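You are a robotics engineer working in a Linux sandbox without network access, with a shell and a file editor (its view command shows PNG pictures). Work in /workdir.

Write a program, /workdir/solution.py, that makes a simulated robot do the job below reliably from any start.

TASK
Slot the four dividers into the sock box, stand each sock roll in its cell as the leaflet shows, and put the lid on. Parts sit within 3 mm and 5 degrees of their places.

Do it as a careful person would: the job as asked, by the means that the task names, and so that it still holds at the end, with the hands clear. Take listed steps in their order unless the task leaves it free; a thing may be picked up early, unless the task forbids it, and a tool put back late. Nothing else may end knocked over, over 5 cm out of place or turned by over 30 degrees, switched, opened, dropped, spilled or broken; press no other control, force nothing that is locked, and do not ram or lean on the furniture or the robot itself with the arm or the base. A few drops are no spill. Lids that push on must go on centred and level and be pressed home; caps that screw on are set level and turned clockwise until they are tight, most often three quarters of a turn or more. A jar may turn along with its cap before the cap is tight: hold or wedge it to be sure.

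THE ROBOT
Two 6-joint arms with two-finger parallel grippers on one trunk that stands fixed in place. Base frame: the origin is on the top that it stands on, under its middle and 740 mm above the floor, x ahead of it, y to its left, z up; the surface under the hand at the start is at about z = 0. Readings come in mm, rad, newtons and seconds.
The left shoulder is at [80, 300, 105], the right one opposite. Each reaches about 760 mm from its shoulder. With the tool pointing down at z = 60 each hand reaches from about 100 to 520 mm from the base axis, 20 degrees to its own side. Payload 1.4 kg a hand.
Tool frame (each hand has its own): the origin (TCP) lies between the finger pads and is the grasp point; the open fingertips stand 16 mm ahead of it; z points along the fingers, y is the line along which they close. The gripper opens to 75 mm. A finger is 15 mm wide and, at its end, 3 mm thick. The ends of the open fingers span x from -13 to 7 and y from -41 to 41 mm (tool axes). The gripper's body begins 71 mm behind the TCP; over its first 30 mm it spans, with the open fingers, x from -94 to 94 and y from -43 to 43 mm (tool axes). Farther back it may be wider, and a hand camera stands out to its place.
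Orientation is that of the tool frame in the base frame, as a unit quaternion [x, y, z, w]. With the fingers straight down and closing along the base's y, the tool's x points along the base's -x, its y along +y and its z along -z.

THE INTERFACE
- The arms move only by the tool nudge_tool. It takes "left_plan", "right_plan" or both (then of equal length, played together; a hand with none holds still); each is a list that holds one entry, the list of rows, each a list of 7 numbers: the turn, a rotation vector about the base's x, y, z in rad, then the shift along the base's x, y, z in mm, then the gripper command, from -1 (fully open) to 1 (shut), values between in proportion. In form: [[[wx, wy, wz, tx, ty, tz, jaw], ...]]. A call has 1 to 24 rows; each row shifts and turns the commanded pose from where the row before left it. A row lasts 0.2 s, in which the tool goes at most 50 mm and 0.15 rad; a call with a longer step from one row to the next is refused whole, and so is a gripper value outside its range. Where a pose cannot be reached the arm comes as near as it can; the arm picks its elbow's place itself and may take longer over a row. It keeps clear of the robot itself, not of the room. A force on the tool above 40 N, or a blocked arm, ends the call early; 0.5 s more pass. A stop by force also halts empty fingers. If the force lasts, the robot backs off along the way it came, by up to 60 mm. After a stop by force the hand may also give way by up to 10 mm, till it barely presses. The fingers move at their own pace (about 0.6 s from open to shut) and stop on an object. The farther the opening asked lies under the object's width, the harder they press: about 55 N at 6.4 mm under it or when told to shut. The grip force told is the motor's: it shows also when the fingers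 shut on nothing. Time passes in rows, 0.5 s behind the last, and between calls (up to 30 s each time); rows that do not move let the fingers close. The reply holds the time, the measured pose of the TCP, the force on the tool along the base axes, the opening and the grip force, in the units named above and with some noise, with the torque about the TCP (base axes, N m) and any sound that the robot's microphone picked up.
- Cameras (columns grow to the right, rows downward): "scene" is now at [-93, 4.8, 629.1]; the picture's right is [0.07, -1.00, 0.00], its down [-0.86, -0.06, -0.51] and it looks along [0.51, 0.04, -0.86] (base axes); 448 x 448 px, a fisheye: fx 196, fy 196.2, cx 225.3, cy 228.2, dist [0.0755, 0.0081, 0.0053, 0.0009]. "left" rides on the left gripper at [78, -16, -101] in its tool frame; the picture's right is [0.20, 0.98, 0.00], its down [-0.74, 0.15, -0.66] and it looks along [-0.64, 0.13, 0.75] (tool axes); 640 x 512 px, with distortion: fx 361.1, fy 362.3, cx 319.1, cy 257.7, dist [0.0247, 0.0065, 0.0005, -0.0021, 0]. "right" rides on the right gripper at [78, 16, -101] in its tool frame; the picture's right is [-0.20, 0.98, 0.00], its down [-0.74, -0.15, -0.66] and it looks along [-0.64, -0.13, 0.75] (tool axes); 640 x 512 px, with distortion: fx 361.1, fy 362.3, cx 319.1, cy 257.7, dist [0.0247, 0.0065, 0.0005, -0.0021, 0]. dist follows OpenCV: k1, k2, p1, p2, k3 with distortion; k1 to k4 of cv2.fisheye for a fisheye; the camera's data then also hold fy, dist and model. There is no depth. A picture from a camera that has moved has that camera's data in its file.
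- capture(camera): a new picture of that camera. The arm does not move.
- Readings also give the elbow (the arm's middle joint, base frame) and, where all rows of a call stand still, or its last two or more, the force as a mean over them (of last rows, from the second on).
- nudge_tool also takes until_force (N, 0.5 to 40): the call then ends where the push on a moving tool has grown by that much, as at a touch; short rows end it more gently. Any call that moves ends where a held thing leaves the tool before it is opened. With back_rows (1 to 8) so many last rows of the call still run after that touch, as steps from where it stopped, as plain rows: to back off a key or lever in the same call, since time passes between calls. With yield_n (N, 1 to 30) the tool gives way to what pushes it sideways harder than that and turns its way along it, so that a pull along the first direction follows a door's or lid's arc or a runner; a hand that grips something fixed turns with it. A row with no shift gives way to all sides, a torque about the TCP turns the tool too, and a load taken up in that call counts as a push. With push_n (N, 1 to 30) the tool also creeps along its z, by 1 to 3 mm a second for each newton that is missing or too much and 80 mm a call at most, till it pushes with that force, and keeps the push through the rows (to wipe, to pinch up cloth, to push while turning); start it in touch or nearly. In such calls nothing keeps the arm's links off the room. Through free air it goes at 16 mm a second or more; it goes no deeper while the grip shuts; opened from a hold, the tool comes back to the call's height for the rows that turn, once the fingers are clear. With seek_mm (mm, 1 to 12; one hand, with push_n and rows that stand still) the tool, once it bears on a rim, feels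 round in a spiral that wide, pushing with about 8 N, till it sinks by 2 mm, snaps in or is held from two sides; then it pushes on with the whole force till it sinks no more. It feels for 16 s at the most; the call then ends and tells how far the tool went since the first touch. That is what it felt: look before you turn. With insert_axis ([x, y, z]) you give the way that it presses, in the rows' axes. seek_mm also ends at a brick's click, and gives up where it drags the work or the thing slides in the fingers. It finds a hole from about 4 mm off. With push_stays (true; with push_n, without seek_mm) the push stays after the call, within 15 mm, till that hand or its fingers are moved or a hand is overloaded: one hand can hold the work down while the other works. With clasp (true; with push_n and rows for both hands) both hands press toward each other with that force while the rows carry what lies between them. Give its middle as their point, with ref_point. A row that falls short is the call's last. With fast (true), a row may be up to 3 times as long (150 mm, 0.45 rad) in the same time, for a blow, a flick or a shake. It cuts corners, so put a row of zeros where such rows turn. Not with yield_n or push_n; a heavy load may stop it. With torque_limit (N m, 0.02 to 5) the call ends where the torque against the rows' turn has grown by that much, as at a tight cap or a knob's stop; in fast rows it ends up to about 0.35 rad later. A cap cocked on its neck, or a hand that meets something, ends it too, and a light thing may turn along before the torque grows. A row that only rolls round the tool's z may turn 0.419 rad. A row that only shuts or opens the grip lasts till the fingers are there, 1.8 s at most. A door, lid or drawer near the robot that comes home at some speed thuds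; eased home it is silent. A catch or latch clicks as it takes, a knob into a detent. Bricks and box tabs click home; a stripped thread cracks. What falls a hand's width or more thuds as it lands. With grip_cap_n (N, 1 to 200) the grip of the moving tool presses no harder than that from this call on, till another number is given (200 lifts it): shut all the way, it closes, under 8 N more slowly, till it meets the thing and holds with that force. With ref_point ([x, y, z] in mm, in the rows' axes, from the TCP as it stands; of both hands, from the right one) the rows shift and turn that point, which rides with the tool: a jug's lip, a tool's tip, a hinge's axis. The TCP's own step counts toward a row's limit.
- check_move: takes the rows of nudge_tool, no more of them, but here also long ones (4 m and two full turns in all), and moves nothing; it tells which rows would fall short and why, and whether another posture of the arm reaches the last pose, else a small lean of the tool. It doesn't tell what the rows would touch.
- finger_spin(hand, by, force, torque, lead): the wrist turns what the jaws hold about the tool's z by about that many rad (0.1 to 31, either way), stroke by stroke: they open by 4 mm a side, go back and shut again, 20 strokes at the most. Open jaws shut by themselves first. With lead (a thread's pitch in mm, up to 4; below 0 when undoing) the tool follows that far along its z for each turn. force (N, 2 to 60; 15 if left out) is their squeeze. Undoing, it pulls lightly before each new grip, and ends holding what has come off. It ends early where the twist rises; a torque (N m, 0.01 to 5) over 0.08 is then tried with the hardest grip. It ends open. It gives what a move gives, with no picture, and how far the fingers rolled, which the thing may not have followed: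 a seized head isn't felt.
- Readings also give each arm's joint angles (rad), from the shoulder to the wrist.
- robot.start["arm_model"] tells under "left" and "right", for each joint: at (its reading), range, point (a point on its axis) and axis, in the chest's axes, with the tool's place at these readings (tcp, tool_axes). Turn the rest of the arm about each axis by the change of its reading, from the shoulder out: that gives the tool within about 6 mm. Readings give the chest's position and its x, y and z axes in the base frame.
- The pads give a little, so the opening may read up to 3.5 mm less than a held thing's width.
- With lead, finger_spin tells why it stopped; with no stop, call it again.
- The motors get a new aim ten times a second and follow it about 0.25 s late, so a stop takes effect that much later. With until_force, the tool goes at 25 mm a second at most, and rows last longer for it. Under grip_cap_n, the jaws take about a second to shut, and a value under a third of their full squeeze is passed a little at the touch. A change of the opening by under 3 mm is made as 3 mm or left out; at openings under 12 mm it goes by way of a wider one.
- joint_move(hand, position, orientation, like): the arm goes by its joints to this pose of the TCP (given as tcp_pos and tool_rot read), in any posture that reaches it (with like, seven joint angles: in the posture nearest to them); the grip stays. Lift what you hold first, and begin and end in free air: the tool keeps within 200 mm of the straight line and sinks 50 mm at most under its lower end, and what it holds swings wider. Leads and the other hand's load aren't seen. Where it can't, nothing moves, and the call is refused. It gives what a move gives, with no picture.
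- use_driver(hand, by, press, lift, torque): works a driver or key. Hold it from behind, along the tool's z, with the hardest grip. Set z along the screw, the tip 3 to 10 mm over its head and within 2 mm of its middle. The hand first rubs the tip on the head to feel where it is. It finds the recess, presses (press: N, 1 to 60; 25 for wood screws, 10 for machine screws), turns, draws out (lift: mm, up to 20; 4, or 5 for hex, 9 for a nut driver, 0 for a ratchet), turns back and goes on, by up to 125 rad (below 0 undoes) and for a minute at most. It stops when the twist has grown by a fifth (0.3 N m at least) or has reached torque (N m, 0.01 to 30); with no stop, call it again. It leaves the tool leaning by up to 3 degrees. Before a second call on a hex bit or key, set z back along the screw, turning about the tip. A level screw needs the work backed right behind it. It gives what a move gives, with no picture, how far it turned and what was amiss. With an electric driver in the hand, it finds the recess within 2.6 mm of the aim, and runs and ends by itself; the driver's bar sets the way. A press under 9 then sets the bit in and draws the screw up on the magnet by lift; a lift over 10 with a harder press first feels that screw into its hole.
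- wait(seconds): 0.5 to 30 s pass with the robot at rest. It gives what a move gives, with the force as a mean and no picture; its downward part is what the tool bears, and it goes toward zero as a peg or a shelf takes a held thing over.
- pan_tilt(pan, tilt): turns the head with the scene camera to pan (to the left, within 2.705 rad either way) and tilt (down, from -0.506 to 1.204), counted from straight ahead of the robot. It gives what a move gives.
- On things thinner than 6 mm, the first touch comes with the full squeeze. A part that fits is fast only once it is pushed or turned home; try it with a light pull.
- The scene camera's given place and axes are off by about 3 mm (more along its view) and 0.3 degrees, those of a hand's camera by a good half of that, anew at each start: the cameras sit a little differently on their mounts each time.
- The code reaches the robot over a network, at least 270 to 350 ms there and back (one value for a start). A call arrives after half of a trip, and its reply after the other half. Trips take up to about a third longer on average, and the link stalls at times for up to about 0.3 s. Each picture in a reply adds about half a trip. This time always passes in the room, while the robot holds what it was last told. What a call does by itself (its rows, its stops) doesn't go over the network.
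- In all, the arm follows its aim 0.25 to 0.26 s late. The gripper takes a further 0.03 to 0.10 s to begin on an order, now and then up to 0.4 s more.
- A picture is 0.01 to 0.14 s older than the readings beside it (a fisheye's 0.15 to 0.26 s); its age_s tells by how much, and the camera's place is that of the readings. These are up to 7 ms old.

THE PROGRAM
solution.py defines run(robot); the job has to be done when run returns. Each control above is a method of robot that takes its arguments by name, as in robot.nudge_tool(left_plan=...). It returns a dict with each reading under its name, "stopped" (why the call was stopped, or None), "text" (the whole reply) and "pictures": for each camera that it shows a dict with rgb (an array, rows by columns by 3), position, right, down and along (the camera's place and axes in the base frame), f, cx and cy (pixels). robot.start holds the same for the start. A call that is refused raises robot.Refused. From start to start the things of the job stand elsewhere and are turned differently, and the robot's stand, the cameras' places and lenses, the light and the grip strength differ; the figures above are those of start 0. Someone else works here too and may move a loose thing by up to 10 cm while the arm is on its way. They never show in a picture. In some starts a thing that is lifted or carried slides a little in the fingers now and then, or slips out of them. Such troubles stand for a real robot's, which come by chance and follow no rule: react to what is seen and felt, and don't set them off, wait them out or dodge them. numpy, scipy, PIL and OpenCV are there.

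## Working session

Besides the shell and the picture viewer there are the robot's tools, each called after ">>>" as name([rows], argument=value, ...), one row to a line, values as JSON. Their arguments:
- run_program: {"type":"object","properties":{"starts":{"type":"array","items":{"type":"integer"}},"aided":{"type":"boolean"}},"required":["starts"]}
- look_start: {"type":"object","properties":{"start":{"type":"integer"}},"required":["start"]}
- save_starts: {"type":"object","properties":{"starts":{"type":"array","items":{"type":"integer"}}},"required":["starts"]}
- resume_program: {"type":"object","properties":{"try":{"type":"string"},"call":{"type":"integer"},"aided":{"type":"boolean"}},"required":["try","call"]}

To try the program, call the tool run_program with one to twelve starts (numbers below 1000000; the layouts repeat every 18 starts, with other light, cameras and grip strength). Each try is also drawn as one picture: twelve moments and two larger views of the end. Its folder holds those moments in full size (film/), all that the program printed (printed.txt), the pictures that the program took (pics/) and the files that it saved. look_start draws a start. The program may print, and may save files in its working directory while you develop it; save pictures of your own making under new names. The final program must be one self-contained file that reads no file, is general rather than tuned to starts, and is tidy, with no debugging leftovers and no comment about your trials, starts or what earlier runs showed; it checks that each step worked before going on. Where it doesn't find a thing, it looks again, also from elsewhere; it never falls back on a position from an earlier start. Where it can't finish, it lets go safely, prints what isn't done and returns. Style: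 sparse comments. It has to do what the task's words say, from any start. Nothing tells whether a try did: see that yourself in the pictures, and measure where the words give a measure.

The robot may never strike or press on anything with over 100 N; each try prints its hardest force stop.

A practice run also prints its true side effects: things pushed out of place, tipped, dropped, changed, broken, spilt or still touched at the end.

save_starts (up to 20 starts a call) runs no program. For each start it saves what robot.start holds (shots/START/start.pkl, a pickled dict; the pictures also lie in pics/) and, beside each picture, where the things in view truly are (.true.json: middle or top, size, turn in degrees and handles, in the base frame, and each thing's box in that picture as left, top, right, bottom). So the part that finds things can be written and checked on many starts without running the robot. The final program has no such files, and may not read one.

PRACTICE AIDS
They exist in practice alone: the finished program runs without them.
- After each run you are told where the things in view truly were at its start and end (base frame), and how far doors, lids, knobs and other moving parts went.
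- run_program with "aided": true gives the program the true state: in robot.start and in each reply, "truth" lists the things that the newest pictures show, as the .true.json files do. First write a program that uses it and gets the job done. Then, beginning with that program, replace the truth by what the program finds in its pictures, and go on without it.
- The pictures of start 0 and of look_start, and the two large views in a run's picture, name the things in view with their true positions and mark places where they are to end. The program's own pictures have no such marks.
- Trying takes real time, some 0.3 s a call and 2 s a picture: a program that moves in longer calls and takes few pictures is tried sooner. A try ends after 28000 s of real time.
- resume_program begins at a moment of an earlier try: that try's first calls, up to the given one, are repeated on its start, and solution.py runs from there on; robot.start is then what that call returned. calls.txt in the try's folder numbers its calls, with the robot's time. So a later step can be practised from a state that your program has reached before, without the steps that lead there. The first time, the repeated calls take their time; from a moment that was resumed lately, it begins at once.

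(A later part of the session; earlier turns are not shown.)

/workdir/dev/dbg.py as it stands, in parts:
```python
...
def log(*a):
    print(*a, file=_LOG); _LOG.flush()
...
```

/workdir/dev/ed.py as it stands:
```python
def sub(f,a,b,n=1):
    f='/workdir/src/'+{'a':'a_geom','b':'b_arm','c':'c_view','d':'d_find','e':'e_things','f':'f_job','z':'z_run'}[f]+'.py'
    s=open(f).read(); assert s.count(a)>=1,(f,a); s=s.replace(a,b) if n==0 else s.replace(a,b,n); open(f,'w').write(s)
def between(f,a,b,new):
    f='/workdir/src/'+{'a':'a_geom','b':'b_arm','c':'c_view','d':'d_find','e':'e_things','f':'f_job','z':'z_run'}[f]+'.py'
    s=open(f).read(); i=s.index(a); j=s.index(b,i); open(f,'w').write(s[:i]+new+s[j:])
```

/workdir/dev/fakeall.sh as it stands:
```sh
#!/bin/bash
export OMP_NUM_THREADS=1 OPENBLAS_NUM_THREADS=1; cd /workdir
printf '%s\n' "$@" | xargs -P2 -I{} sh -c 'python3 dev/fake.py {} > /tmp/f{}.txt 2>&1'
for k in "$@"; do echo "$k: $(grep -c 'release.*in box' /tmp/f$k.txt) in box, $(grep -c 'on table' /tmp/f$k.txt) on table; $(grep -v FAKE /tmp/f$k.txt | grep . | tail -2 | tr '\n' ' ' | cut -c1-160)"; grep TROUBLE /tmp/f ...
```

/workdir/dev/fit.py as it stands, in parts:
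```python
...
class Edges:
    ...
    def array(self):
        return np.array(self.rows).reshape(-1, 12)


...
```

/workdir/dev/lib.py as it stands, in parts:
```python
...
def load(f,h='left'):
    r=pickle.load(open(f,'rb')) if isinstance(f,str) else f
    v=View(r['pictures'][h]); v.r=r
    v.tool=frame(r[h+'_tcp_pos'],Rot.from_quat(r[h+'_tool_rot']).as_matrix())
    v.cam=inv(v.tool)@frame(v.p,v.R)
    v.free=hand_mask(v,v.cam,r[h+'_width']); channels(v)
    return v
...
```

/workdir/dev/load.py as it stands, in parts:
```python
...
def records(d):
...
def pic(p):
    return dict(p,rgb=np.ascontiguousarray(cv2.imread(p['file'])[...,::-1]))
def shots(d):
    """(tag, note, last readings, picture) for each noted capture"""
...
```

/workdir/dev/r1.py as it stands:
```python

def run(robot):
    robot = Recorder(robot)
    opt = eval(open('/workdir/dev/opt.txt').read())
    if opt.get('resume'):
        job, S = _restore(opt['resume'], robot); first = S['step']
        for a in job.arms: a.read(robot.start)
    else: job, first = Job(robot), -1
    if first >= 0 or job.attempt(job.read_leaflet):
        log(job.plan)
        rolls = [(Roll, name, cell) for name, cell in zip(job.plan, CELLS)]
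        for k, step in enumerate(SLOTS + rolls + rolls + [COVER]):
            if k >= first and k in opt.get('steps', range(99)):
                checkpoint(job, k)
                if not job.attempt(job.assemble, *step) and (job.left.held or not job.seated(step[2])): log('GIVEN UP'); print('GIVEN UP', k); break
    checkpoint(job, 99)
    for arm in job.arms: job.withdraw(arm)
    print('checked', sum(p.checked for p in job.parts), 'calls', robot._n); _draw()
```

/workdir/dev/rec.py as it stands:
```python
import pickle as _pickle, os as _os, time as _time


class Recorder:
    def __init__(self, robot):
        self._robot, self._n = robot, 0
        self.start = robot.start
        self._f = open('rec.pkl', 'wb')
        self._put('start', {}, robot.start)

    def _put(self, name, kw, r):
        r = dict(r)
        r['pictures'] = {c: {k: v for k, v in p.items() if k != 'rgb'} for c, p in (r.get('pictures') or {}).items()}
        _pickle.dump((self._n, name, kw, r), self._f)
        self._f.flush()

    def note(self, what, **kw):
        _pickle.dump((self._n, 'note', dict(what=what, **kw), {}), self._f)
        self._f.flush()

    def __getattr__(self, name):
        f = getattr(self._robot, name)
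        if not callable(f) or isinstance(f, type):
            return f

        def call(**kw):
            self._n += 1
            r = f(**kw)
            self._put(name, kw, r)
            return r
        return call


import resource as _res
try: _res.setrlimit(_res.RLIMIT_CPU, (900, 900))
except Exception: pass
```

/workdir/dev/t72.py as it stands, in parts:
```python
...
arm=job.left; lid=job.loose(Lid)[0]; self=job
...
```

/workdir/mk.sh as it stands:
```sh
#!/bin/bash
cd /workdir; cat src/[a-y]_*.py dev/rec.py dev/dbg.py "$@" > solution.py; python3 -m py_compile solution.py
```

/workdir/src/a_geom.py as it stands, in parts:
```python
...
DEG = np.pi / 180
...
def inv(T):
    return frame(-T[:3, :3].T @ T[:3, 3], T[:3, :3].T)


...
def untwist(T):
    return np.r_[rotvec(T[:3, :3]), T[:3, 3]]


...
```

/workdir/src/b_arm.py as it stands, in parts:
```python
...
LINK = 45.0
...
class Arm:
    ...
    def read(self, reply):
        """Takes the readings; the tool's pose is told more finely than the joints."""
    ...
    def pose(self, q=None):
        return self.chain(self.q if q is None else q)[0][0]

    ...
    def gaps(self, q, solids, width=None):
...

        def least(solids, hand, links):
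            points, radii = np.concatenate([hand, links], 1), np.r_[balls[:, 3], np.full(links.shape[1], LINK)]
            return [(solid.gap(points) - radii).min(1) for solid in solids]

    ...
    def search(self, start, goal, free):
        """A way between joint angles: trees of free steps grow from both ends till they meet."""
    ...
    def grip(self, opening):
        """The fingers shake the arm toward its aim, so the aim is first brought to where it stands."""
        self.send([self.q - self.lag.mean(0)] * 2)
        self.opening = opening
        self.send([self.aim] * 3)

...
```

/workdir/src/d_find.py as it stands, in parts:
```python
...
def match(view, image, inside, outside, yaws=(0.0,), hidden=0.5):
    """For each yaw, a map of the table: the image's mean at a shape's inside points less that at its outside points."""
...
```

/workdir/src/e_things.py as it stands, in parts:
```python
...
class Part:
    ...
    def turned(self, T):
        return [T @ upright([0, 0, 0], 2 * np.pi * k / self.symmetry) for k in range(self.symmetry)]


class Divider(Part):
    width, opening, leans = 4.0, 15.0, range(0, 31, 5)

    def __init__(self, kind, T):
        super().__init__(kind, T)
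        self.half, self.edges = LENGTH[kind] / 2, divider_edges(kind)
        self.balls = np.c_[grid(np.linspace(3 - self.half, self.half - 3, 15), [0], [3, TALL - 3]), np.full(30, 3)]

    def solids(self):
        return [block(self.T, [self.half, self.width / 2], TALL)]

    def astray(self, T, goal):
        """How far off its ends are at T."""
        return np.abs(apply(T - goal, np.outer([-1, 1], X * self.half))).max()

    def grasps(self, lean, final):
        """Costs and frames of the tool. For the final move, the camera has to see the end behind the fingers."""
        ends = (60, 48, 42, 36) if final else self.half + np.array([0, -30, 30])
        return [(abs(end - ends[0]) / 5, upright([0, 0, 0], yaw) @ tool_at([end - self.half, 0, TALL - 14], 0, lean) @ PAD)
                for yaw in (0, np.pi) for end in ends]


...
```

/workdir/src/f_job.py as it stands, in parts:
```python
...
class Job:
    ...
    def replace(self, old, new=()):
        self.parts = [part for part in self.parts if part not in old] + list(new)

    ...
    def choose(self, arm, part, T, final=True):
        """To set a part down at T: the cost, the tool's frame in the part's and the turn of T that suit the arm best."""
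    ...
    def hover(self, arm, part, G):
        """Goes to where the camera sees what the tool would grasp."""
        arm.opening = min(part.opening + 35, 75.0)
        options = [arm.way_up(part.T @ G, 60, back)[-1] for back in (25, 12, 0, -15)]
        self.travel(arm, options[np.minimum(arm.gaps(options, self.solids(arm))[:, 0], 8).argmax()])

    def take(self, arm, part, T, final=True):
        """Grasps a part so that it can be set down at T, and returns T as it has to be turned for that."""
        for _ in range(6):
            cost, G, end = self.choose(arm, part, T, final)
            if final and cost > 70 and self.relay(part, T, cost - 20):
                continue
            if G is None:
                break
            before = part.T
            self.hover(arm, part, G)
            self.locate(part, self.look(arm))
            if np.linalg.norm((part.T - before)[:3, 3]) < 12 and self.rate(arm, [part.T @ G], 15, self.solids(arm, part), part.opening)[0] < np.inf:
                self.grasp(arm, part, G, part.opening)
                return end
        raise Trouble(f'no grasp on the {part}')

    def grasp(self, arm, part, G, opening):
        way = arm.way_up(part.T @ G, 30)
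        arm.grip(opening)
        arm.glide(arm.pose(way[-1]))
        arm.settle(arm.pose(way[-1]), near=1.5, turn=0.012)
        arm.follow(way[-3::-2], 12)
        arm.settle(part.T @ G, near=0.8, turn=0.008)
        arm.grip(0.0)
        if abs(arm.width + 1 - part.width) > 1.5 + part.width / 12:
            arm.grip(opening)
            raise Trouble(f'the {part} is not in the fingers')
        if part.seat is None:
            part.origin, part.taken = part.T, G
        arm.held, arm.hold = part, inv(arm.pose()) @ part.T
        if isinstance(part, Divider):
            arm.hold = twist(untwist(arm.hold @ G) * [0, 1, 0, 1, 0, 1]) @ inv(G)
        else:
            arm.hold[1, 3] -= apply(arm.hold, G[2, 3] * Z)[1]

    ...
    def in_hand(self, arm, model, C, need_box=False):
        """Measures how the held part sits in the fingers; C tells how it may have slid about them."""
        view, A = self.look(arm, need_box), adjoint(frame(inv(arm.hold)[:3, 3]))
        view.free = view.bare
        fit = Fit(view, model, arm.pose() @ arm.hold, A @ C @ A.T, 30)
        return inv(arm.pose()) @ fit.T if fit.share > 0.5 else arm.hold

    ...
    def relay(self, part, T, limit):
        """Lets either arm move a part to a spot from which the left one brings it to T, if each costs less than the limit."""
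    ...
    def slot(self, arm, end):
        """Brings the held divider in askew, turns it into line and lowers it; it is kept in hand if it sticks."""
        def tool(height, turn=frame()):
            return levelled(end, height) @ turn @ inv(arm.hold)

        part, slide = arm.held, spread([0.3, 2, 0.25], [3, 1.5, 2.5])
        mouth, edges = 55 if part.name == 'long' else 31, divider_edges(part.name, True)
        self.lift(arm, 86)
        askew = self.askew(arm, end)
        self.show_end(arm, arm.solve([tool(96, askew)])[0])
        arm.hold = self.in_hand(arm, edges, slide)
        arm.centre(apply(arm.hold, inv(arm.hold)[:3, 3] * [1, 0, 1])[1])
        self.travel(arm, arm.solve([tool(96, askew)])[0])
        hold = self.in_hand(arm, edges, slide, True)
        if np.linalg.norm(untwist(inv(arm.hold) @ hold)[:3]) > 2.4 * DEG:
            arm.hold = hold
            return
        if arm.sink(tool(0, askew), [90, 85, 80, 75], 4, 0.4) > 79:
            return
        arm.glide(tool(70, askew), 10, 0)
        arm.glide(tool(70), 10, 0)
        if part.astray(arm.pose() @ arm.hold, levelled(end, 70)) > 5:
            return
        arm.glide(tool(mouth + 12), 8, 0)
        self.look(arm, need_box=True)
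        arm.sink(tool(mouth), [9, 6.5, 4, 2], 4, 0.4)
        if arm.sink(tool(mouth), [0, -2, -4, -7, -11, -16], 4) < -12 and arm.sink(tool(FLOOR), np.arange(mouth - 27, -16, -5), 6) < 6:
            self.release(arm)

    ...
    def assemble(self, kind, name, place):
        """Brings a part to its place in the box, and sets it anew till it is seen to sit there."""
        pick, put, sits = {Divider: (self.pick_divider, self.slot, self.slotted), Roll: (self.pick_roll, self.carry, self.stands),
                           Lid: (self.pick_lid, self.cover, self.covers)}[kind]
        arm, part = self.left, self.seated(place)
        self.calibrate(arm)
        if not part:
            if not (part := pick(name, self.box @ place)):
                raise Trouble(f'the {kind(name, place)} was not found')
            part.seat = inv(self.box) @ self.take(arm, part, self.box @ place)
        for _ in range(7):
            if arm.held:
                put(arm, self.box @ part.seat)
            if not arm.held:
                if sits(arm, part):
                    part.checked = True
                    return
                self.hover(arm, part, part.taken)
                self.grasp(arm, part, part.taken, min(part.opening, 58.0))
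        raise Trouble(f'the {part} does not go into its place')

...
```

```bash
cd /workdir && grep -n "def askew" -A22 src/f_job.py; ls runs | tail -15; grep -n "slot" runs/036_start82/log.txt | grep -v glide | sed -n 1,40p | cut -c1-230
```

```text
287:    def askew(self, arm, T):
288-        options = [upright([0, 0, 0], yaw * DEG) for yaw in (-15, 15)]
289-        return max(options, key=lambda R: arm.kin.margin(arm.solve([levelled(T, 92) @ R @ inv(arm.hold)]))[0])
290-
291-    def in_hand(self, arm, model, C, need_box=False):
292-        """Measures how the held part sits in the fingers; C tells how it may have slid about them."""
293-        view, A = self.look(arm, need_box), adjoint(frame(inv(arm.hold)[:3, 3]))
294-        view.free = view.bare
295-        fit = Fit(view, model, arm.pose() @ arm.hold, A @ C @ A.T, 30)
296-        return inv(arm.pose()) @ fit.T if fit.share > 0.5 else arm.hold
297-
298-    def carry(self, arm, end):
299-        """Sets the held part down, by feel for the height."""
300-        T = end @ inv(arm.hold)
301-        if np.linalg.norm((arm.pose() - T)[:2, 3]) > 15:
302-            self.lift(arm, 92)
303-            self.travel(arm, arm.way_up(T, 96 - end[2, 3])[-1])
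304-            self.look(arm, arm.held.seat is not None)
305-        way = arm.way_up(shifted(T, Z * 5), max((arm.pose() - T)[2, 3] - 5, 0))
306-        arm.follow(way[-2::-1], 15)
307-        left = arm.sink(T, [2.5, 0, -2.5, -5, -7.5], 1.5)
308-        arm.settle(shifted(T, Z * (left + 1.5)), arm.hold[:3, 3], 0.6, 0.008, 8)
309-        self.release(arm)
034_start77
034_start88
035_start88
036_start72
036_start73
036_start75
036_start76
036_start78
036_start79
036_start80
036_start81
036_start82
036_start83
036_start84
036_start85
20: 34 left  slot:1351                      box ok hits 120 share 0.80 strain  0.7 moved [-0.3  1.   0.4] tcp [319.9 423.2 134.7] w 3.2 rolls 3
21:     fit slot:1351: hits 55 share 1.00 strain 0.2 d [-0.   0.4 -0.   0.2  0.1 -1.3] sd [0.1 0.2 0.1 0.2 0.3 1.7]
22: 36 left  slot:1354                      box ok hits 149 share 0.87 strain  0.4 moved [ 0.2 -0.1  0.2] tcp [345.1 349.5 136.5] w 3.2 rolls 3
23:     fit slot:1354: hits 52 share 0.95 strain 0.2 d [-0.1  0.   0.1 -0.   0.2 -0.1] sd [0.2 0.2 0.2 0.3 0.4 1.9]
28:     sink slot:1358 left 76.2 F [ 2.5 -1.3  1.2]
32: 44 left  slot:1365                      box ok hits  99 share 0.78 strain  1.9 moved [-0.7 -1.3 -0.3] tcp [362.4 350.5 106.7] w 3.2 rolls 3
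37:     sink slot:1366 left 1.8 F [ 2.5 -0.4  2.2]
44:     sink slot:1367 left -15.8 F [-0.5 -0.7  2.3]
54:     sink slot:1367 left -1.5 F [ 1.3 -1.7 22.6]
55: 68 left  slotted:1373                   box ok hits 170 share 1.00 strain  0.2 moved [ 0.3  0.6 -0. ] tcp [325.  271.7 180.4] w 74.9 rolls 3
56:     fit slotted:1374: hits 165 share 0.98 strain 0.1 d [ 0.  -0.   0.   0.  -0.   0.9] sd [0.1 0.2 0.1 0.3 0.3 0.5]
67: 83 left  slot:1351                      box ok hits 169 share 0.89 strain  1.2 moved [-0.6  0.7 -0.1] tcp [274.4 434.2 134.2] w 3.2 rolls 3
68:     fit slot:1351: hits 56 share 1.00 strain 0.2 d [ 0.   0.5 -0.  -0.2 -0.1 -1.5] sd [0.1 0.2 0.1 0.2 0.3 1.7]
69: 85 left  slot:1354                      box ok hits 170 share 0.93 strain  0.3 moved [ 0.3 -0.2  0.1] tcp [308.7 348.8 135.3] w 3.2 rolls 3
70:     fit slot:1354: hits 34 share 0.65 strain 5.0 d [-0.1 -3.7 -0.   6.1  0.2  4.8] sd [0.2 0.4 0.2 0.4 0.5 2.1]
72: 88 left  slot:1351                      box ok hits 161 share 0.89 strain  3.9 moved [ 0.8 -1.5 -0.2] tcp [274.2 434.7 135.5] w 3.2 rolls 3
73:     fit slot:1351: hits 56 share 0.98 strain 4.8 d [ 0.   3.6 -0.  -6.2 -0.2 -5. ] sd [0.1 0.3 0.1 0.3 0.3 1.8]
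74: 90 left  slot:1354                      box ok hits 179 share 0.94 strain  2.5 moved [-0.1  1.7  0.2] tcp [307.7 351.4 135.6] w 3.2 rolls 3
75:     fit slot:1354: hits 39 share 0.75 strain 5.0 d [-0.2 -3.6 -0.1  6.   0.   4.8] sd [0.2 0.4 0.2 0.4 0.4 2.1]
77: 93 left  slot:1351                      box ok hits 153 share 0.85 strain  3.1 moved [ 0.5 -1.5 -0.1] tcp [275.2 435.3 135.9] w 3.2 rolls 3
78:     fit slot:1351: hits 56 share 0.98 strain 5.0 d [ 0.1  3.6  0.  -6.2 -0.1 -4.9] sd [0.1 0.3 0.1 0.3 0.3 1.8]
79: 95 left  slot:1354                      box ok hits 175 share 0.92 strain  1.8 moved [-0.1  1.4  0.1] tcp [307.3 351.2 136.4] w 3.2 rolls 3
80:     fit slot:1354: hits 44 share 0.83 strain 4.7 d [-0.1 -3.5 -0.1  5.9  0.   4.4] sd [0.2 0.4 0.2 0.3 0.4 2.1]
82: 98 left  slot:1351                      box ok hits 170 share 0.94 strain  2.4 moved [ 0.4 -1.1 -0.1] tcp [274.8 435.5 135.6] w 3.2 rolls 3
83:     fit slot:1351: hits 56 share 0.98 strain 4.8 d [ 0.1  3.5  0.1 -6.2 -0.  -4.6] sd [0.1 0.3 0.1 0.3 0.3 1.8]
84:100 left  slot:1354                      box ok hits 178 share 0.94 strain  2.0 moved [-0.4  1.4  0.2] tcp [307.2 351.  136.9] w 3.2 rolls 3
85:     fit slot:1354: hits 41 share 0.77 strain 4.8 d [-0.1 -3.6 -0.1  6.   0.   4.7] sd [0.2 0.4 0.2 0.4 0.4 2.1]
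87:103 left  slot:1351                      box ok hits 163 share 0.90 strain  3.2 moved [ 0.8 -1.5 -0.4] tcp [275.1 436.2 136.6] w 3.2 rolls 3
88:     fit slot:1351: hits 56 share 0.98 strain 5.1 d [ 0.1  3.6  0.1 -6.3 -0.  -4.6] sd [0.1 0.3 0.1 0.3 0.3 1.8]
89:105 left  slot:1354                      box ok hits 183 share 0.95 strain  2.1 moved [0.2 1.5 0.1] tcp [307.8 351.3 137.5] w 3.2 rolls 3
90:     fit slot:1354: hits 41 share 0.77 strain 4.7 d [-0.1 -3.5 -0.1  6.   0.1  4.7] sd [0.2 0.4 0.2 0.3 0.4 2.1]
92:108 left  slot:1351                      box ok hits 158 share 0.87 strain  3.9 moved [ 0.5 -1.5 -0.1] tcp [273.8 435.6 137.4] w 3.2 rolls 3
93:     fit slot:1351: hits 56 share 0.98 strain 4.6 d [ 0.1  3.3  0.  -6.1 -0.1 -4. ] sd [0.2 0.3 0.2 0.3 0.3 1.8]
94:110 left  slot:1354                      box ok hits 174 share 0.91 strain  1.2 moved [-0.1  1.3  0. ] tcp [307.5 351.1 137.3] w 3.2 rolls 3
95:     fit slot:1354: hits 40 share 0.75 strain 4.5 d [-0.1 -3.4 -0.1  5.9  0.1  4.5] sd [0.2 0.4 0.2 0.3 0.4 2.1]
97:113 left  slot:1351                      box ok hits 157 share 0.87 strain  1.7 moved [ 0.4 -0.9  0. ] tcp [274.7 436.5 136.7] w 3.2 rolls 3
98:     fit slot:1351: hits 56 share 0.98 strain 5.2 d [ 0.1  3.6  0.1 -6.3 -0.  -4.6] sd [0.1 0.3 0.1 0.3 0.3 1.8]
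99:115 left  slot:1354                      box ok hits 179 share 0.94 strain  2.1 moved [-0.1  1.3 -0. ] tcp [307.7 351.1 137.4] w 3.2 rolls 3
100:     fit slot:1354: hits 45 share 0.85 strain 5.0 d [-0.1 -3.6 -0.1  6.1  0.   4.8] sd [0.2 0.4 0.2 0.3 0.4 2.1]
104:126 left  slot:1351                      box -- hits  23 share 0.53 strain  3.4 moved [-0.4 -0.2 -0.1] tcp [211.5  89.4 135.5] w 3.2 rolls 3
```

```bash
cd /workdir && python3 - <<'E'
import re,glob,collections
import numpy as np
C=[]
for d in sorted(glob.glob('runs/036_*')+glob.glob('runs/034_*')):
    L=open(d+'/log.txt').read().split('\n')
    last=None;first=None
    for l in L:
        if l.startswith('CHECKPOINT'): first=None
        m=re.search(r'choose left (\w+) roll .*cost (\d+).*\(yaw (-?\d+) lean (\d+)\) \(yaw (-?\d+) lean (\d+)\)',l)
        if m:
            last=(int(m[2]),int(m[4]))
            if first is None: first=last
        m=re.match(r'CHECK \d+ (\w+) roll (\w+) \[([^\]]*)\]',l)
        if m and last:
            e=np.linalg.norm(np.array(m[3].split(),float)[:2]); C.append((first[0],last[0],last[1],e)); last=None
C=np.array(C)
for lo,hi in ((0,20),(20,30),(30,40),(40,50),(50,58),(58,70),(70,200)):
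    k=(C[:,1]>=lo)&(C[:,1]<hi); print(lo,hi,k.sum(),'lean',np.median(C[k,2]) if k.any() else '', 'err',np.round(np.percentile(C[k,3],[50,90]),1) if k.any() else '')
print((C[:,0]>70).sum(),len(C))
E
```

```text
0 20 0 lean  err 
20 30 30 lean 15.0 err [1.2 2.5]
30 40 40 lean 15.0 err [1.6 2.5]
40 50 71 lean 25.0 err [1.2 2.7]
50 58 6 lean 22.5 err [2.3 3.5]
58 70 4 lean 42.5 err [2.8 4.2]
70 200 2 lean 42.5 err [3.9 4. ]
12 153
```

```bash
cd /workdir && grep -H "TROUBLE" runs/*/log.txt | grep -i "left the" | cut -c1-260; ls runs | wc -l; for d in runs/*; do n=$(grep -c CHECKPOINT $d/log.txt 2>/dev/null); echo -n "$(basename $d):$n "; done
```

```text
runs/022_start36/log.txt:TROUBLE 129 Trouble('left arm stopped: stopped in row 4 (left hand): the held thing left the tool; the commanded pose is now the measured one') attempt:1479/assemble:1448/slot:1284/rise:415/follow:361/send:338
runs/022_start38/log.txt:TROUBLE 124 Trouble('left arm stopped: stopped in row 7 (left hand): the held thing left the tool; the commanded pose is now the measured one') attempt:1479/assemble:1448/slot:1284/rise:415/follow:361/send:338
runs/030_start34/log.txt:TROUBLE 1370 Trouble('left arm stopped: stopped in row 3 (left hand): the held thing left the tool; the commanded pose is now the measured one') attempt:1524/assemble:1494/cover:1464/settle:403/follow:366/send:343
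runs/036_start81/log.txt:TROUBLE 620 Trouble('left arm stopped: stopped in row 5 (left hand): the held thing left the tool; the commanded pose is now the measured one') attempt:1541/assemble:1511/cover:1473/rise:424/follow:370/send:347
60
020_start25:8 020_start27:15 020_start29:1 021_start24: 022_start36:24 022_start37:24 022_start38:5 022_start39:24 022_start40:24 022_start42:24 022_start44:6 022_start46:24 023_start36:0 024_start36:0 025_start43:24 025_start45:24 025_start47:24 025_start48:24 025_start49:24 025_start50:5 025_start51:3 025_start52:7 025_start53:9 025_start56:24 025_start57:24 025_start62:24 026_start36:0 027_start51: 028_start63: 028_start64: 030_start34:24 030_start41:24 030_start51:24 030_start52:7 030_start53:24 030_start56:24 031_start16: 032_start0: 033_start12:2 033_start2:2 033_start7:2 034_start66:24 034_start70:24 034_start71:24 034_start74:24 034_start77:24 034_start88:24 035_start88:2 036_start72:24 036_start73:24 036_start75:24 036_start76:24 036_start78:9 036_start79:24 036_start80:24 036_start81:24 036_start82:24 036_start83:12 036_start84:24 036_start85:24 
```

```bash
cd /workdir && cp -r src old/src_036 && python3 - <<'E'
exec(open('dev/ed.py').read())
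sub('f','''        hold = self.in_hand(arm, edges, slide, True)
        if np.linalg.norm(untwist(inv(arm.hold) @ hold)[:3]) > 2.4 * DEG:
            arm.hold = hold
            return
''','''        hold = self.in_hand(arm, edges, slide, True)
        part.slid = not part.slid and np.linalg.norm(untwist(inv(arm.hold) @ hold)[:3]) > 2.4 * DEG
        if part.slid:
            arm.hold = hold
            return
''')
sub('e',"    width, opening, leans = 4.0, 15.0, range(0, 31, 5)\n","    width, opening, leans, slid = 4.0, 15.0, range(0, 31, 5), False\n")
sub('b','''        def least(solids, hand, links):
            points, radii = np.concatenate([hand, links], 1), np.r_[balls[:, 3], np.full(links.shape[1], LINK)]
''','''        def least(solids, hand, links, pad=0.0):
            points, radii = np.concatenate([hand, links], 1), np.r_[balls[:, 3] + pad, np.full(links.shape[1], LINK)]
''')
sub('b',"least(solids, hand, links)\n        return np.c_","least(solids, hand, links, 0.1 * np.maximum(-40 - balls[:, 2], 0))\n        return np.c_")
sub('f',"cost > 70 and self.relay(part, T, cost - 20)","cost > 58 and self.relay(part, T, cost - 12)")
sub('e',"for k in range(self.symmetry)]","for k in range(self.symmetry if self.seat is None else 1)]")
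sub('f','''        if part.seat is None:
            part.origin, part.taken = part.T, G
        arm.held, arm.hold = part, inv(arm.pose()) @ part.T
''','''        if part.seat is None:
            part.origin = part.T
        arm.held, arm.hold, part.taken = part, inv(arm.pose()) @ part.T, G
''')
sub('f','''            part.seat = inv(self.box) @ self.take(arm, part, self.box @ place)
''','''            part.seat, part.opening = inv(self.box) @ self.take(arm, part, self.box @ place), min(part.opening, 58.0)
''')
sub('f','''                self.hover(arm, part, part.taken)
                self.grasp(arm, part, part.taken, min(part.opening, 58.0))
''','''                G = self.choose(arm, part, self.box @ part.seat)[1]
                G = part.taken if G is None else G
                self.hover(arm, part, G)
                self.grasp(arm, part, G)
''')
sub('f',"self.grasp(arm, part, G, part.opening)","self.grasp(arm, part, G)")
sub('f',"    def grasp(self, arm, part, G, opening):","    def grasp(self, arm, part, G):")
sub('f',"        arm.grip(opening)\n","        arm.grip(part.opening)\n",0)
E
grep -n "opening" src/f_job.py; cat dev/fake.py | head -120
```

```text
160:        arm.opening = 0.0 if arm.held else 75.0
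209:                costs = abs(lean) / 2 + self.vary(len(costs)) + costs + self.rate(arm, [part.T @ G for G in grasps], 15, solids, part.opening)
230:        arm.opening = min(part.opening + 35, 75.0)
245:            if np.linalg.norm((part.T - before)[:3, 3]) < 12 and self.rate(arm, [part.T @ G], 15, self.solids(arm, part), part.opening)[0] < np.inf:
252:        arm.grip(part.opening)
259:            arm.grip(part.opening)
536:            part.seat, part.opening = inv(self.box) @ self.take(arm, part, self.box @ place), min(part.opening, 58.0)
"""Offline stand-in: exact kinematics with a bias, ray-cast pictures, no physics.  usage: fake.py start [...]"""
import sys, os, glob, pickle, time
sys.path.insert(0, '/workdir/dev')
from load import records, pic, shots
K = int(sys.argv[1]); d = glob.glob('/workdir/runs/01[34]_start%d' % (18 + K % 18))[0]
os.makedirs('/tmp/fake%d' % K, exist_ok=True); os.chdir('/tmp/fake%d' % K); os.system('rm -rf dbg cp_*')
import runpy; _G = runpy.run_path('/workdir/solution.py'); globals().update({k: v for k, v in _G.items() if not k.startswith('__')})
OAK, WAL = np.array([2.0, 1.35, 0.6]), np.array([1.15, 0.68, 0.38])
def tone_rgb(t, k=1.0):
    c = np.exp([t[1] * k, 0, t[2] * k]); return c / np.cbrt(c.prod()) * np.exp(t[0])
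class Fake:
    class Refused(Exception): pass
    def __init__(s):
        R = records(d); s.start = dict(R[0][3]); s.start['pictures'] = {c: pic(p) for c, p in s.start['pictures'].items()}
        s.scene = pic(shots(d)[1][3]); th = [r for r in R if r[1] == 'note'][-1][2]['things']
        s.A = {h: Arm(s, h, np.array([0, 0, 105.])) for h in ('left', 'right')}; rng = np.random.default_rng(K)
        s.cmd = {h: a.told.copy() for h, a in s.A.items()}; s.w = dict(left=75., right=75.); s.held = {}; s.t = 0; s.rays = {}
        for a in s.A.values(): a.bias = rng.normal(size=24) * Arm.ERRORS * np.r_[np.full(12, 0.8), np.zeros(12)]
        s.th = {}
        for i, t in enumerate(th):
            n = t['name']; T = upright([*t['centre'][:2], t['foot_top_z'][0]], t['yaw'] * DEG)
            if 'roll' in n: s.th[n.split()[0]] = ['roll', T]
            elif 'divider' in n: s.th[n.split()[0] + str(i)] = [n.split()[0], T]
            elif 'lid' in n: s.th['lid'] = ['lid', T @ upright([0, 0, 0], np.pi / 2)]
            elif 'box' in n: s.box = T @ upright([0, 0, 0], np.pi / 2)
            else: s.sheet = T @ upright([0, 0, 0], np.pi / 2) @ frame([-94, 0, 0], rot(Y * SHEET_LEAN))
    def reply(s):
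        r = dict(stopped=None, text='', t=s.t, pictures={})
        for h, a in s.A.items():
            T = a.kin.pose(a.q)
            r.update({h + '_tcp_pos': T[:3, 3].tolist(), h + '_tool_rot': Rot.from_matrix(T[:3, :3]).as_quat().tolist(), h + '_width': s.w[h], h + '_wrist_force': [0, 0, 0],
                      h + '_joint angles': np.insert(a.q, 2, 0).tolist(), h + '_grip_force': 0, h + '_wrist_torque': [0, 0, 0]})
        return r
    def pan_tilt(s, **k): return s.reply()
    def wait(s, **k): return s.reply()
    def joint_move(s, **k): return s.reply()
    def nudge_tool(s, left_plan=None, right_plan=None, **k):
        h = 'left' if left_plan else 'right'; a = s.A[h]; rows = np.array((left_plan or right_plan)[0]); P = []
        assert len(rows) <= 24 and np.linalg.norm(rows[:, 3:6], axis=1).max() <= 50 and np.linalg.norm(rows[:, :3], axis=1).max() <= 0.15 and np.abs(rows[:, 6]).max() <= 1, rows
        for r in rows: s.cmd[h] = frame(s.cmd[h][:3, 3] + r[3:6], rot(r[:3]) @ s.cmd[h][:3, :3]); P.append(s.cmd[h])
        Q = a.kin.solve(P); s.t += 0.2 * len(rows) + 0.8
        if a.kin.margin(Q).min() < -0.03: print('   FAKE out of reach', h, a.kin.margin(Q).min()); return dict(s.reply(), text='out of reach')
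        for q in Q:
            e = q - a.q; fr = np.array([2, 3, 3, 5, 6, 12]) / 1000; a.q = a.q + np.sign(e) * np.maximum(np.abs(e) - fr, 0)
        T = a.pose(); want = 37.5 * (1 - rows[-1, 6])
        if h in s.held:
            n, H, w = s.held[h]; s.th[n][1] = T @ H
            if want > w + 2:
                del s.held[h]; U = s.th[n][1]; B = inv(s.box) @ U; inside = (np.abs(B[:2, 3]) < BOX).all()
                z = (75 if n == 'lid' else FLOOR) if inside else 0
                print('   FAKE release', n, 'in box' if inside else 'on table', (B if inside else U)[:3, 3].round(1), 'yaw %.1f tilt %.1f' % (yaw_of(B) / DEG, np.arccos(min(1, U[2, 2])) / DEG))
                s.th[n][1] = levelled(U, z)
        elif want < s.w[h]:
            for n, (kind, U) in s.th.items():
                p = apply(inv(U) @ T, [-2, 0, 5]); w = dict(roll=47.1, lid=26.9).get(kind, 3.0)
                ok = abs(p[0]) < LENGTH[kind] / 2 and abs(p[1]) < s.w[h] / 2 and p[2] < TALL if kind in LENGTH else np.hypot(*p[:2]) < 14 and p[2] < (64 if kind == 'roll' else 40)
                if ok and want < w:
                    H = inv(T) @ U
                    if kind in LENGTH:
                        y = H[:3, 1]; v = np.cross(y, Y * np.sign(y[1])); H = frame(R=rot(v)) @ H; H[1, 3] = 0
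                    else: H[1, 3] -= apply(H, Z * p[2])[1]
                    s.held[h] = (n, H, w); s.th[n][1] = T @ H; print('   FAKE grasp', h, n, p.round(1))
        s.w[h] = max(want, s.held[h][2]) if h in s.held else want
        return s.reply()
    def capture(s, camera):
        if camera == 'scene': return dict(pictures=dict(scene=s.scene))
        a, p = s.A[camera], s.start['pictures'][camera]; C = a.pose() @ a.mount; v = View(p)
        if camera not in s.rays:
            uv = grid(np.arange(512), np.arange(640))[:, ::-1]
            xy = cv2.undistortPoints(uv[:, None], np.array([[v.f[0], 0, v.c[0]], [0, v.f[1], v.c[1]], [0, 0, 1]]), v.k[:5])[:, 0]
            s.rays[camera] = np.c_[xy, np.ones(len(xy))].reshape(512, 640, 3).astype(np.float32)
        D = s.rays[camera]; dz = D @ C[2, :3]; depth = np.where(dz < -1e-3, -C[2, 3] / np.minimum(dz, -1e-3), 1e4); im = np.ones((512, 640, 3), np.float32)
        def draw(T, half, col, cyl=False, tex=None):
            half = np.array(half, float); M = inv(T) @ C; Pc = apply(inv(M), grid(*[np.linspace(-1, 1, 5)] * 3) * half)
            if Pc[:, 2].max() < 5: return
            uv = v.pixels(Pc); lo = np.clip(uv.min(0) - 25, 0, [640, 512]).astype(int); hi = np.clip(uv.max(0) + 25, 0, [640, 512]).astype(int)
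            if (hi <= lo).any(): return
            roi = np.s_[lo[1]:hi[1], lo[0]:hi[0]]; dd = D[roi] @ M[:3, :3].T.astype(np.float32) + 1e-9; o = M[:3, 3].astype(np.float32)
            t1, t2 = (-half.astype(np.float32) - o) / dd, (half.astype(np.float32) - o) / dd; tn, tf = np.minimum(t1, t2), np.maximum(t1, t2)
            if cyl:
                A = dd[..., 0] ** 2 + dd[..., 1] ** 2; B = dd[..., 0] * o[0] + dd[..., 1] * o[1]; q = B * B - A * (o[0] ** 2 + o[1] ** 2 - half[0] ** 2); r = np.sqrt(np.maximum(q, 0))
                tn[..., 0] = tn[..., 1] = (-B - r) / A; tf[..., 0] = tf[..., 1] = np.where(q > 0, (-B + r) / A, -1)
            t = np.maximum(np.maximum(tn[..., 0], tn[..., 1]), tn[..., 2]); hit = (t < np.minimum(np.minimum(tf[..., 0], tf[..., 1]), tf[..., 2])) & (t > 1) & (t < depth[roi])
            top = tn[..., 2][hit] == t[hit]; c = np.where(top, 1.0, 0.62)[:, None] * col
            if tex: c = tex(o + dd[hit] * t[hit][:, None], top, c)
            im[roi][hit] = c; depth[roi][hit] = t[hit]
        for b in border(s.box, WALL, RIM): draw(b.T, b.half, OAK)
        draw(s.box, [*BOX - 1, FLOOR], OAK * 0.85)
        def panel(P, top, c):
            c[:] = 1.9; P = P + [0, 0, SHEET[1] / 2] - PANEL
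            for k, n in enumerate(SOCKS): c[np.hypot(P[:, 1] - 29.3 * (1 - k % 3), P[:, 2] - 24.5 * (1 - k // 3)) < 8] = tone_rgb(np.array(SOCKS[n]) * 0.65 + [0, 0.05, -0.08])
            return c
        draw(s.sheet @ frame([1, 0, SHEET[1] / 2]), [1, *SHEET / 2], OAK, tex=panel)
        def spiral(P, top, c):
            r = np.hypot(P[:, 0], P[:, 1]); return c * (1 + 0.15 * top * np.cos(r * 2 * np.pi / SPIRAL - np.arctan2(P[:, 1], P[:, 0])))[:, None]
        for n, (kind, U) in s.th.items():
            if kind == 'roll': draw(U @ frame(Z * 32), [24, 24, 32], tone_rgb(SOCKS[n]), True, spiral)
            elif kind == 'lid':
                for b in border(U, LID_BAR, LID_TOP): draw(b.T, b.half, OAK)
                draw(U @ frame(Z * 29), [14, 14, 6], OAK, True)
            else:
                for c in (0, 1.5, 3): draw(U @ frame(Z * 24), [LENGTH[kind] / 2 - c, THICK[kind] / 2, 21 + c], OAK * 1.05 if kind == 'long' else WAL)
        rgb = np.uint8(np.clip(im * 105, 0, 255)); T = a.kin.pose(a.q) @ a.mount
        return dict(pictures={camera: dict(p, rgb=rgb, position=T[:3, 3], right=T[:3, 0], down=T[:3, 1], along=T[:3, 2])})
F = Fake(); run(F); print('done', K, 'time %.0f' % F.t, 'cpu %.0f' % time.process_time())
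```

```bash
cd /workdir && ./mk.sh dev/r1.py && cat dev/opt.txt && time dev/fakeall.sh 6 11 3 10
```

```text
{}
6: 0 in box, 0 on table;                               ~~~~~~~~~~~~~~~~~~~~~~~~~~~~~~~~~~~~~~~~~~~~~~~~~~~~~~~~~^^^ IndexError: list index out of range 
11: 0 in box, 0 on table;                               ~~~~~~~~~~~~~~~~~~~~~~~~~~~~~~~~~~~~~~~~~~~~~~~~~~~~~~~~~^^^ IndexError: list index out of range 
3: 0 in box, 0 on table;                               ~~~~~~~~~~~~~~~~~~~~~~~~~~~~~~~~~~~~~~~~~~~~~~~~~~~~~~~~~^^^ IndexError: list index out of range 
10: 0 in box, 0 on table;                               ~~~~~~~~~~~~~~~~~~~~~~~~~~~~~~~~~~~~~~~~~~~~~~~~~~~~~~~~~^^^ IndexError: list index out of range 
real	0m0.443s
user	0m0.582s
sys	0m0.101s
```

```bash
cd /workdir && ls runs | head -3; df -h /workdir | tail -1; du -sh runs shots old dev; cat dev/load.py dev/rec.py; ls runs/036_start78; ls shots
```

```text
020_start25
020_start27
020_start29
/dev/vda        252G  7.0G   75G   9% /
4.4G	runs
63M	shots
540K	old
74M	dev
import pickle,glob,cv2,numpy as np
def records(d):
    out=[]
    with open(d+'/rec.pkl','rb') as f:
        while True:
            try: out.append(pickle.load(f))
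            except (EOFError,pickle.UnpicklingError): break
    files={c:sorted(glob.glob(d+'/pics/*_%s.png'%c),key=lambda f:int(f.split('/')[-1].split('_')[0])) for c in ('scene','left','right')}
    for n,name,kw,r in out:
        for c,p in r.get('pictures',{}).items():
            p['file']=files[c].pop(0) if files[c] else None
    return out
def pic(p):
    return dict(p,rgb=np.ascontiguousarray(cv2.imread(p['file'])[...,::-1]))
def shots(d):
    """(tag, note, last readings, picture) for each noted capture"""
    R=records(d); last=R[0][3]; out=[]; p=None; truth=None
    for n,name,kw,r in R:
        if 'left_tcp_pos' in r: last=r
        if name=='capture': p=r['pictures'][kw['camera']]; truth=r.get('truth')
        if name=='note' and 'cam' in kw: out.append((kw['what'],dict(kw,seen=truth),last,p))
    return out
import pickle as _pickle, os as _os, time as _time


class Recorder:
    def __init__(self, robot):
        self._robot, self._n = robot, 0
        self.start = robot.start
        self._f = open('rec.pkl', 'wb')
        self._put('start', {}, robot.start)

    def _put(self, name, kw, r):
        r = dict(r)
        r['pictures'] = {c: {k: v for k, v in p.items() if k != 'rgb'} for c, p in (r.get('pictures') or {}).items()}
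        _pickle.dump((self._n, name, kw, r), self._f)
        self._f.flush()

    def note(self, what, **kw):
        _pickle.dump((self._n, 'note', dict(what=what, **kw), {}), self._f)
        self._f.flush()

    def __getattr__(self, name):
        f = getattr(self._robot, name)
        if not callable(f) or isinstance(f, type):
            return f

        def call(**kw):
            self._n += 1
            r = f(**kw)
            self._put(name, kw, r)
            return r
        return call


import resource as _res
try: _res.setrlimit(_res.RLIMIT_CPU, (900, 900))
except Exception: pass
calls.txt
cp_015.pkl
cp_068.pkl
cp_115.pkl
cp_161.pkl
cp_204.pkl
cp_249.pkl
cp_305.pkl
cp_361.pkl
cp_383.pkl
dbg
film
film.png
log.txt
pics
printed.txt
rec.pkl
solution.py
0
1
10
11
12
13
14
15
16
17
2
3
4
5
6
7
8
9
```

```bash
cd /workdir && python3 - <<'E'
import sys,glob,os,pickle
sys.path.insert(0,'dev')
from load import *
os.makedirs('dev/fakes',exist_ok=True)
for K in range(18):
    ds=[d for d in sorted(glob.glob('runs/*')) if int(d.split('start')[1])%18==K and os.path.exists(d+'/cp_015.pkl') or int(d.split('start')[1])%18==K and len(glob.glob(d+'/cp_*'))>2]
    for d in ds[::-1]:
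        R=records(d)
        cap=[r for n,name,kw,r in R if name=='capture' and kw['camera']=='scene']
        th={}
        tr=cap[0].get('truth')
        if tr is None: continue
        if K==0: print(tr[:2] if isinstance(tr,list) else {k:v[:1] for k,v in tr.items()})
        print(K,d,len(tr)); break
E
```

```text
[{'name': 'long divider', 'centre': [343.0, 561.0, 24.0], 'size': [258.0, 4.0, 48.0], 'yaw': -97.0, 'tilt': 0, 'foot_top_z': [0.0, 48.0]}, {'name': 'short divider', 'centre': [194.0, 590.0, 32.0], 'size': [216.0, 4.0, 48.0], 'yaw': -90.0, 'tilt': 0, 'foot_top_z': [8.0, 56.0]}]
0 runs/036_start72 14
1 runs/036_start73 14
2 runs/034_start74 14
3 runs/036_start75 14
4 runs/036_start76 14
5 runs/034_start77 13
6 runs/036_start78 14
7 runs/036_start79 14
8 runs/036_start80 14
9 runs/036_start81 14
10 runs/036_start82 14
11 runs/036_start83 14
12 runs/036_start84 14
13 runs/036_start85 14
14 runs/025_start50 14
15 runs/030_start51 14
16 runs/034_start88 14
17 runs/034_start71 14
```

```bash
cd /workdir && python3 - <<'E'
import sys,glob,os,pickle
sys.path.insert(0,'dev')
from load import *
for K in range(18):
    ds=[d for d in sorted(glob.glob('runs/*')) if int(d.split('start')[1])%18==K and len(glob.glob(d+'/cp_*'))>2]
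    for d in ds[::-1]:
        R=records(d)
        cap=[r for n,name,kw,r in R if name=='capture' and kw['camera']=='scene']
        if cap[0].get('truth') is None: continue
        th=[]
        for n,name,kw,r in R:
            for t in r.get('truth') or []:
                same=[u for u in th if u['name']==t['name']]
                if not same or 'divider' in t['name'] and len(same)<2 and n<25 and np.linalg.norm(np.subtract(same[0]['centre'],t['centre']))>5: th.append(t)
        start=dict(R[0][3]); start['pictures']={c:pic(p) for c,p in start['pictures'].items()}
        pickle.dump(dict(start=start,scene=pic(cap[0]['pictures']['scene']),things=th),open('dev/fakes/%d.pkl'%K,'wb'))
        print(K,d,len(th),sorted(t['name'] for t in th) if K==0 else '', [t['foot_top_z'] for t in th if 'divider' in t['name']]); break
E
python3 - <<'E'
s=open('/workdir/dev/fake.py').read()
s=s.replace("; d = glob.glob('/workdir/runs/01[34]_start%d' % (18 + K % 18))[0]","; D0 = pickle.load(open('/workdir/dev/fakes/%d.pkl' % (K % 18), 'rb'))")
s=s.replace("        R = records(d); s.start = dict(R[0][3]); s.start['pictures'] = {c: pic(p) for c, p in s.start['pictures'].items()}\n        s.scene = pic(shots(d)[1][3]); th = [r for r in R if r[1] == 'note'][-1][2]['things']\n","        s.start, s.scene, th = D0['start'], D0['scene'], D0['things']\n")
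open('/workdir/dev/fake.py','w').write(s)
E
```

```text
0 runs/036_start72 16 ['black sock roll', 'blue sock roll', 'green sock roll', 'grey sock roll', 'leaflet', 'long divider', 'long divider', 'pink sock roll', 'red sock roll', 'short divider', 'short divider', 'sock box', 'sock box lid', 'teal sock roll', 'white sock roll', 'yellow sock roll'] [[0.0, 48.0], [8.0, 56.0], [8.0, 56.0], [8.0, 56.0]]
1 runs/036_start73 16  [[0.0, 48.0], [8.0, 56.0], [8.0, 56.0], [8.0, 56.0]]
2 runs/034_start74 16  [[0.0, 48.0], [8.0, 56.0], [8.0, 56.0], [8.0, 56.0]]
3 runs/036_start75 16  [[0.0, 48.0], [8.0, 56.0], [0.0, 48.0], [8.0, 56.0]]
4 runs/036_start76 16  [[0.0, 48.0], [8.0, 56.0], [0.0, 48.0], [8.0, 56.0]]
5 runs/034_start77 16  [[0.0, 48.0], [8.0, 56.0], [0.0, 48.0], [8.0, 56.0]]
6 runs/036_start78 16  [[0.0, 48.0], [8.0, 56.0], [0.0, 48.0], [8.0, 56.0]]
7 runs/036_start79 16  [[8.0, 56.0], [8.0, 56.0], [8.0, 56.0], [8.0, 56.0]]
8 runs/036_start80 16  [[0.0, 48.0], [8.0, 56.0], [8.0, 56.0], [8.0, 56.0]]
9 runs/036_start81 16  [[0.0, 48.0], [8.0, 56.0], [8.0, 56.0], [8.0, 56.0]]
10 runs/036_start82 16  [[0.0, 48.0], [8.0, 56.0], [8.0, 56.0], [8.0, 56.0]]
11 runs/036_start83 16  [[0.0, 48.0], [8.0, 56.0], [8.0, 56.0], [8.0, 56.0]]
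12 runs/036_start84 16  [[8.0, 56.0], [8.0, 56.0], [0.0, 48.0], [8.0, 56.0]]
13 runs/036_start85 16  [[0.0, 48.0], [8.0, 56.0], [0.0, 48.0], [8.0, 56.0]]
14 runs/025_start50 16  [[8.0, 56.0], [8.0, 56.0], [8.0, 56.0], [8.0, 56.0]]
15 runs/030_start51 16  [[0.0, 48.0], [8.0, 56.0], [0.0, 48.0], [8.0, 56.0]]
16 runs/034_start88 16  [[8.0, 56.0], [8.0, 56.0], [0.0, 48.0], [8.0, 56.0]]
17 runs/034_start71 16  [[8.0, 56.0], [8.0, 56.0], [0.0, 48.0], [8.0, 56.0]]
```

```bash
cd /workdir && time dev/fakeall.sh 6 11 3 10
```

```text
6: 14 in box, 3 on table; checked 14 calls 564 done 6 time 1013 cpu 65 
11: 14 in box, 2 on table; checked 14 calls 536 done 11 time 947 cpu 56 
3: 14 in box, 2 on table; checked 14 calls 554 done 3 time 1010 cpu 56 
10: 14 in box, 2 on table; checked 14 calls 543 done 10 time 963 cpu 55 
real	2m4.018s
user	3m47.188s
sys	0m5.948s
```

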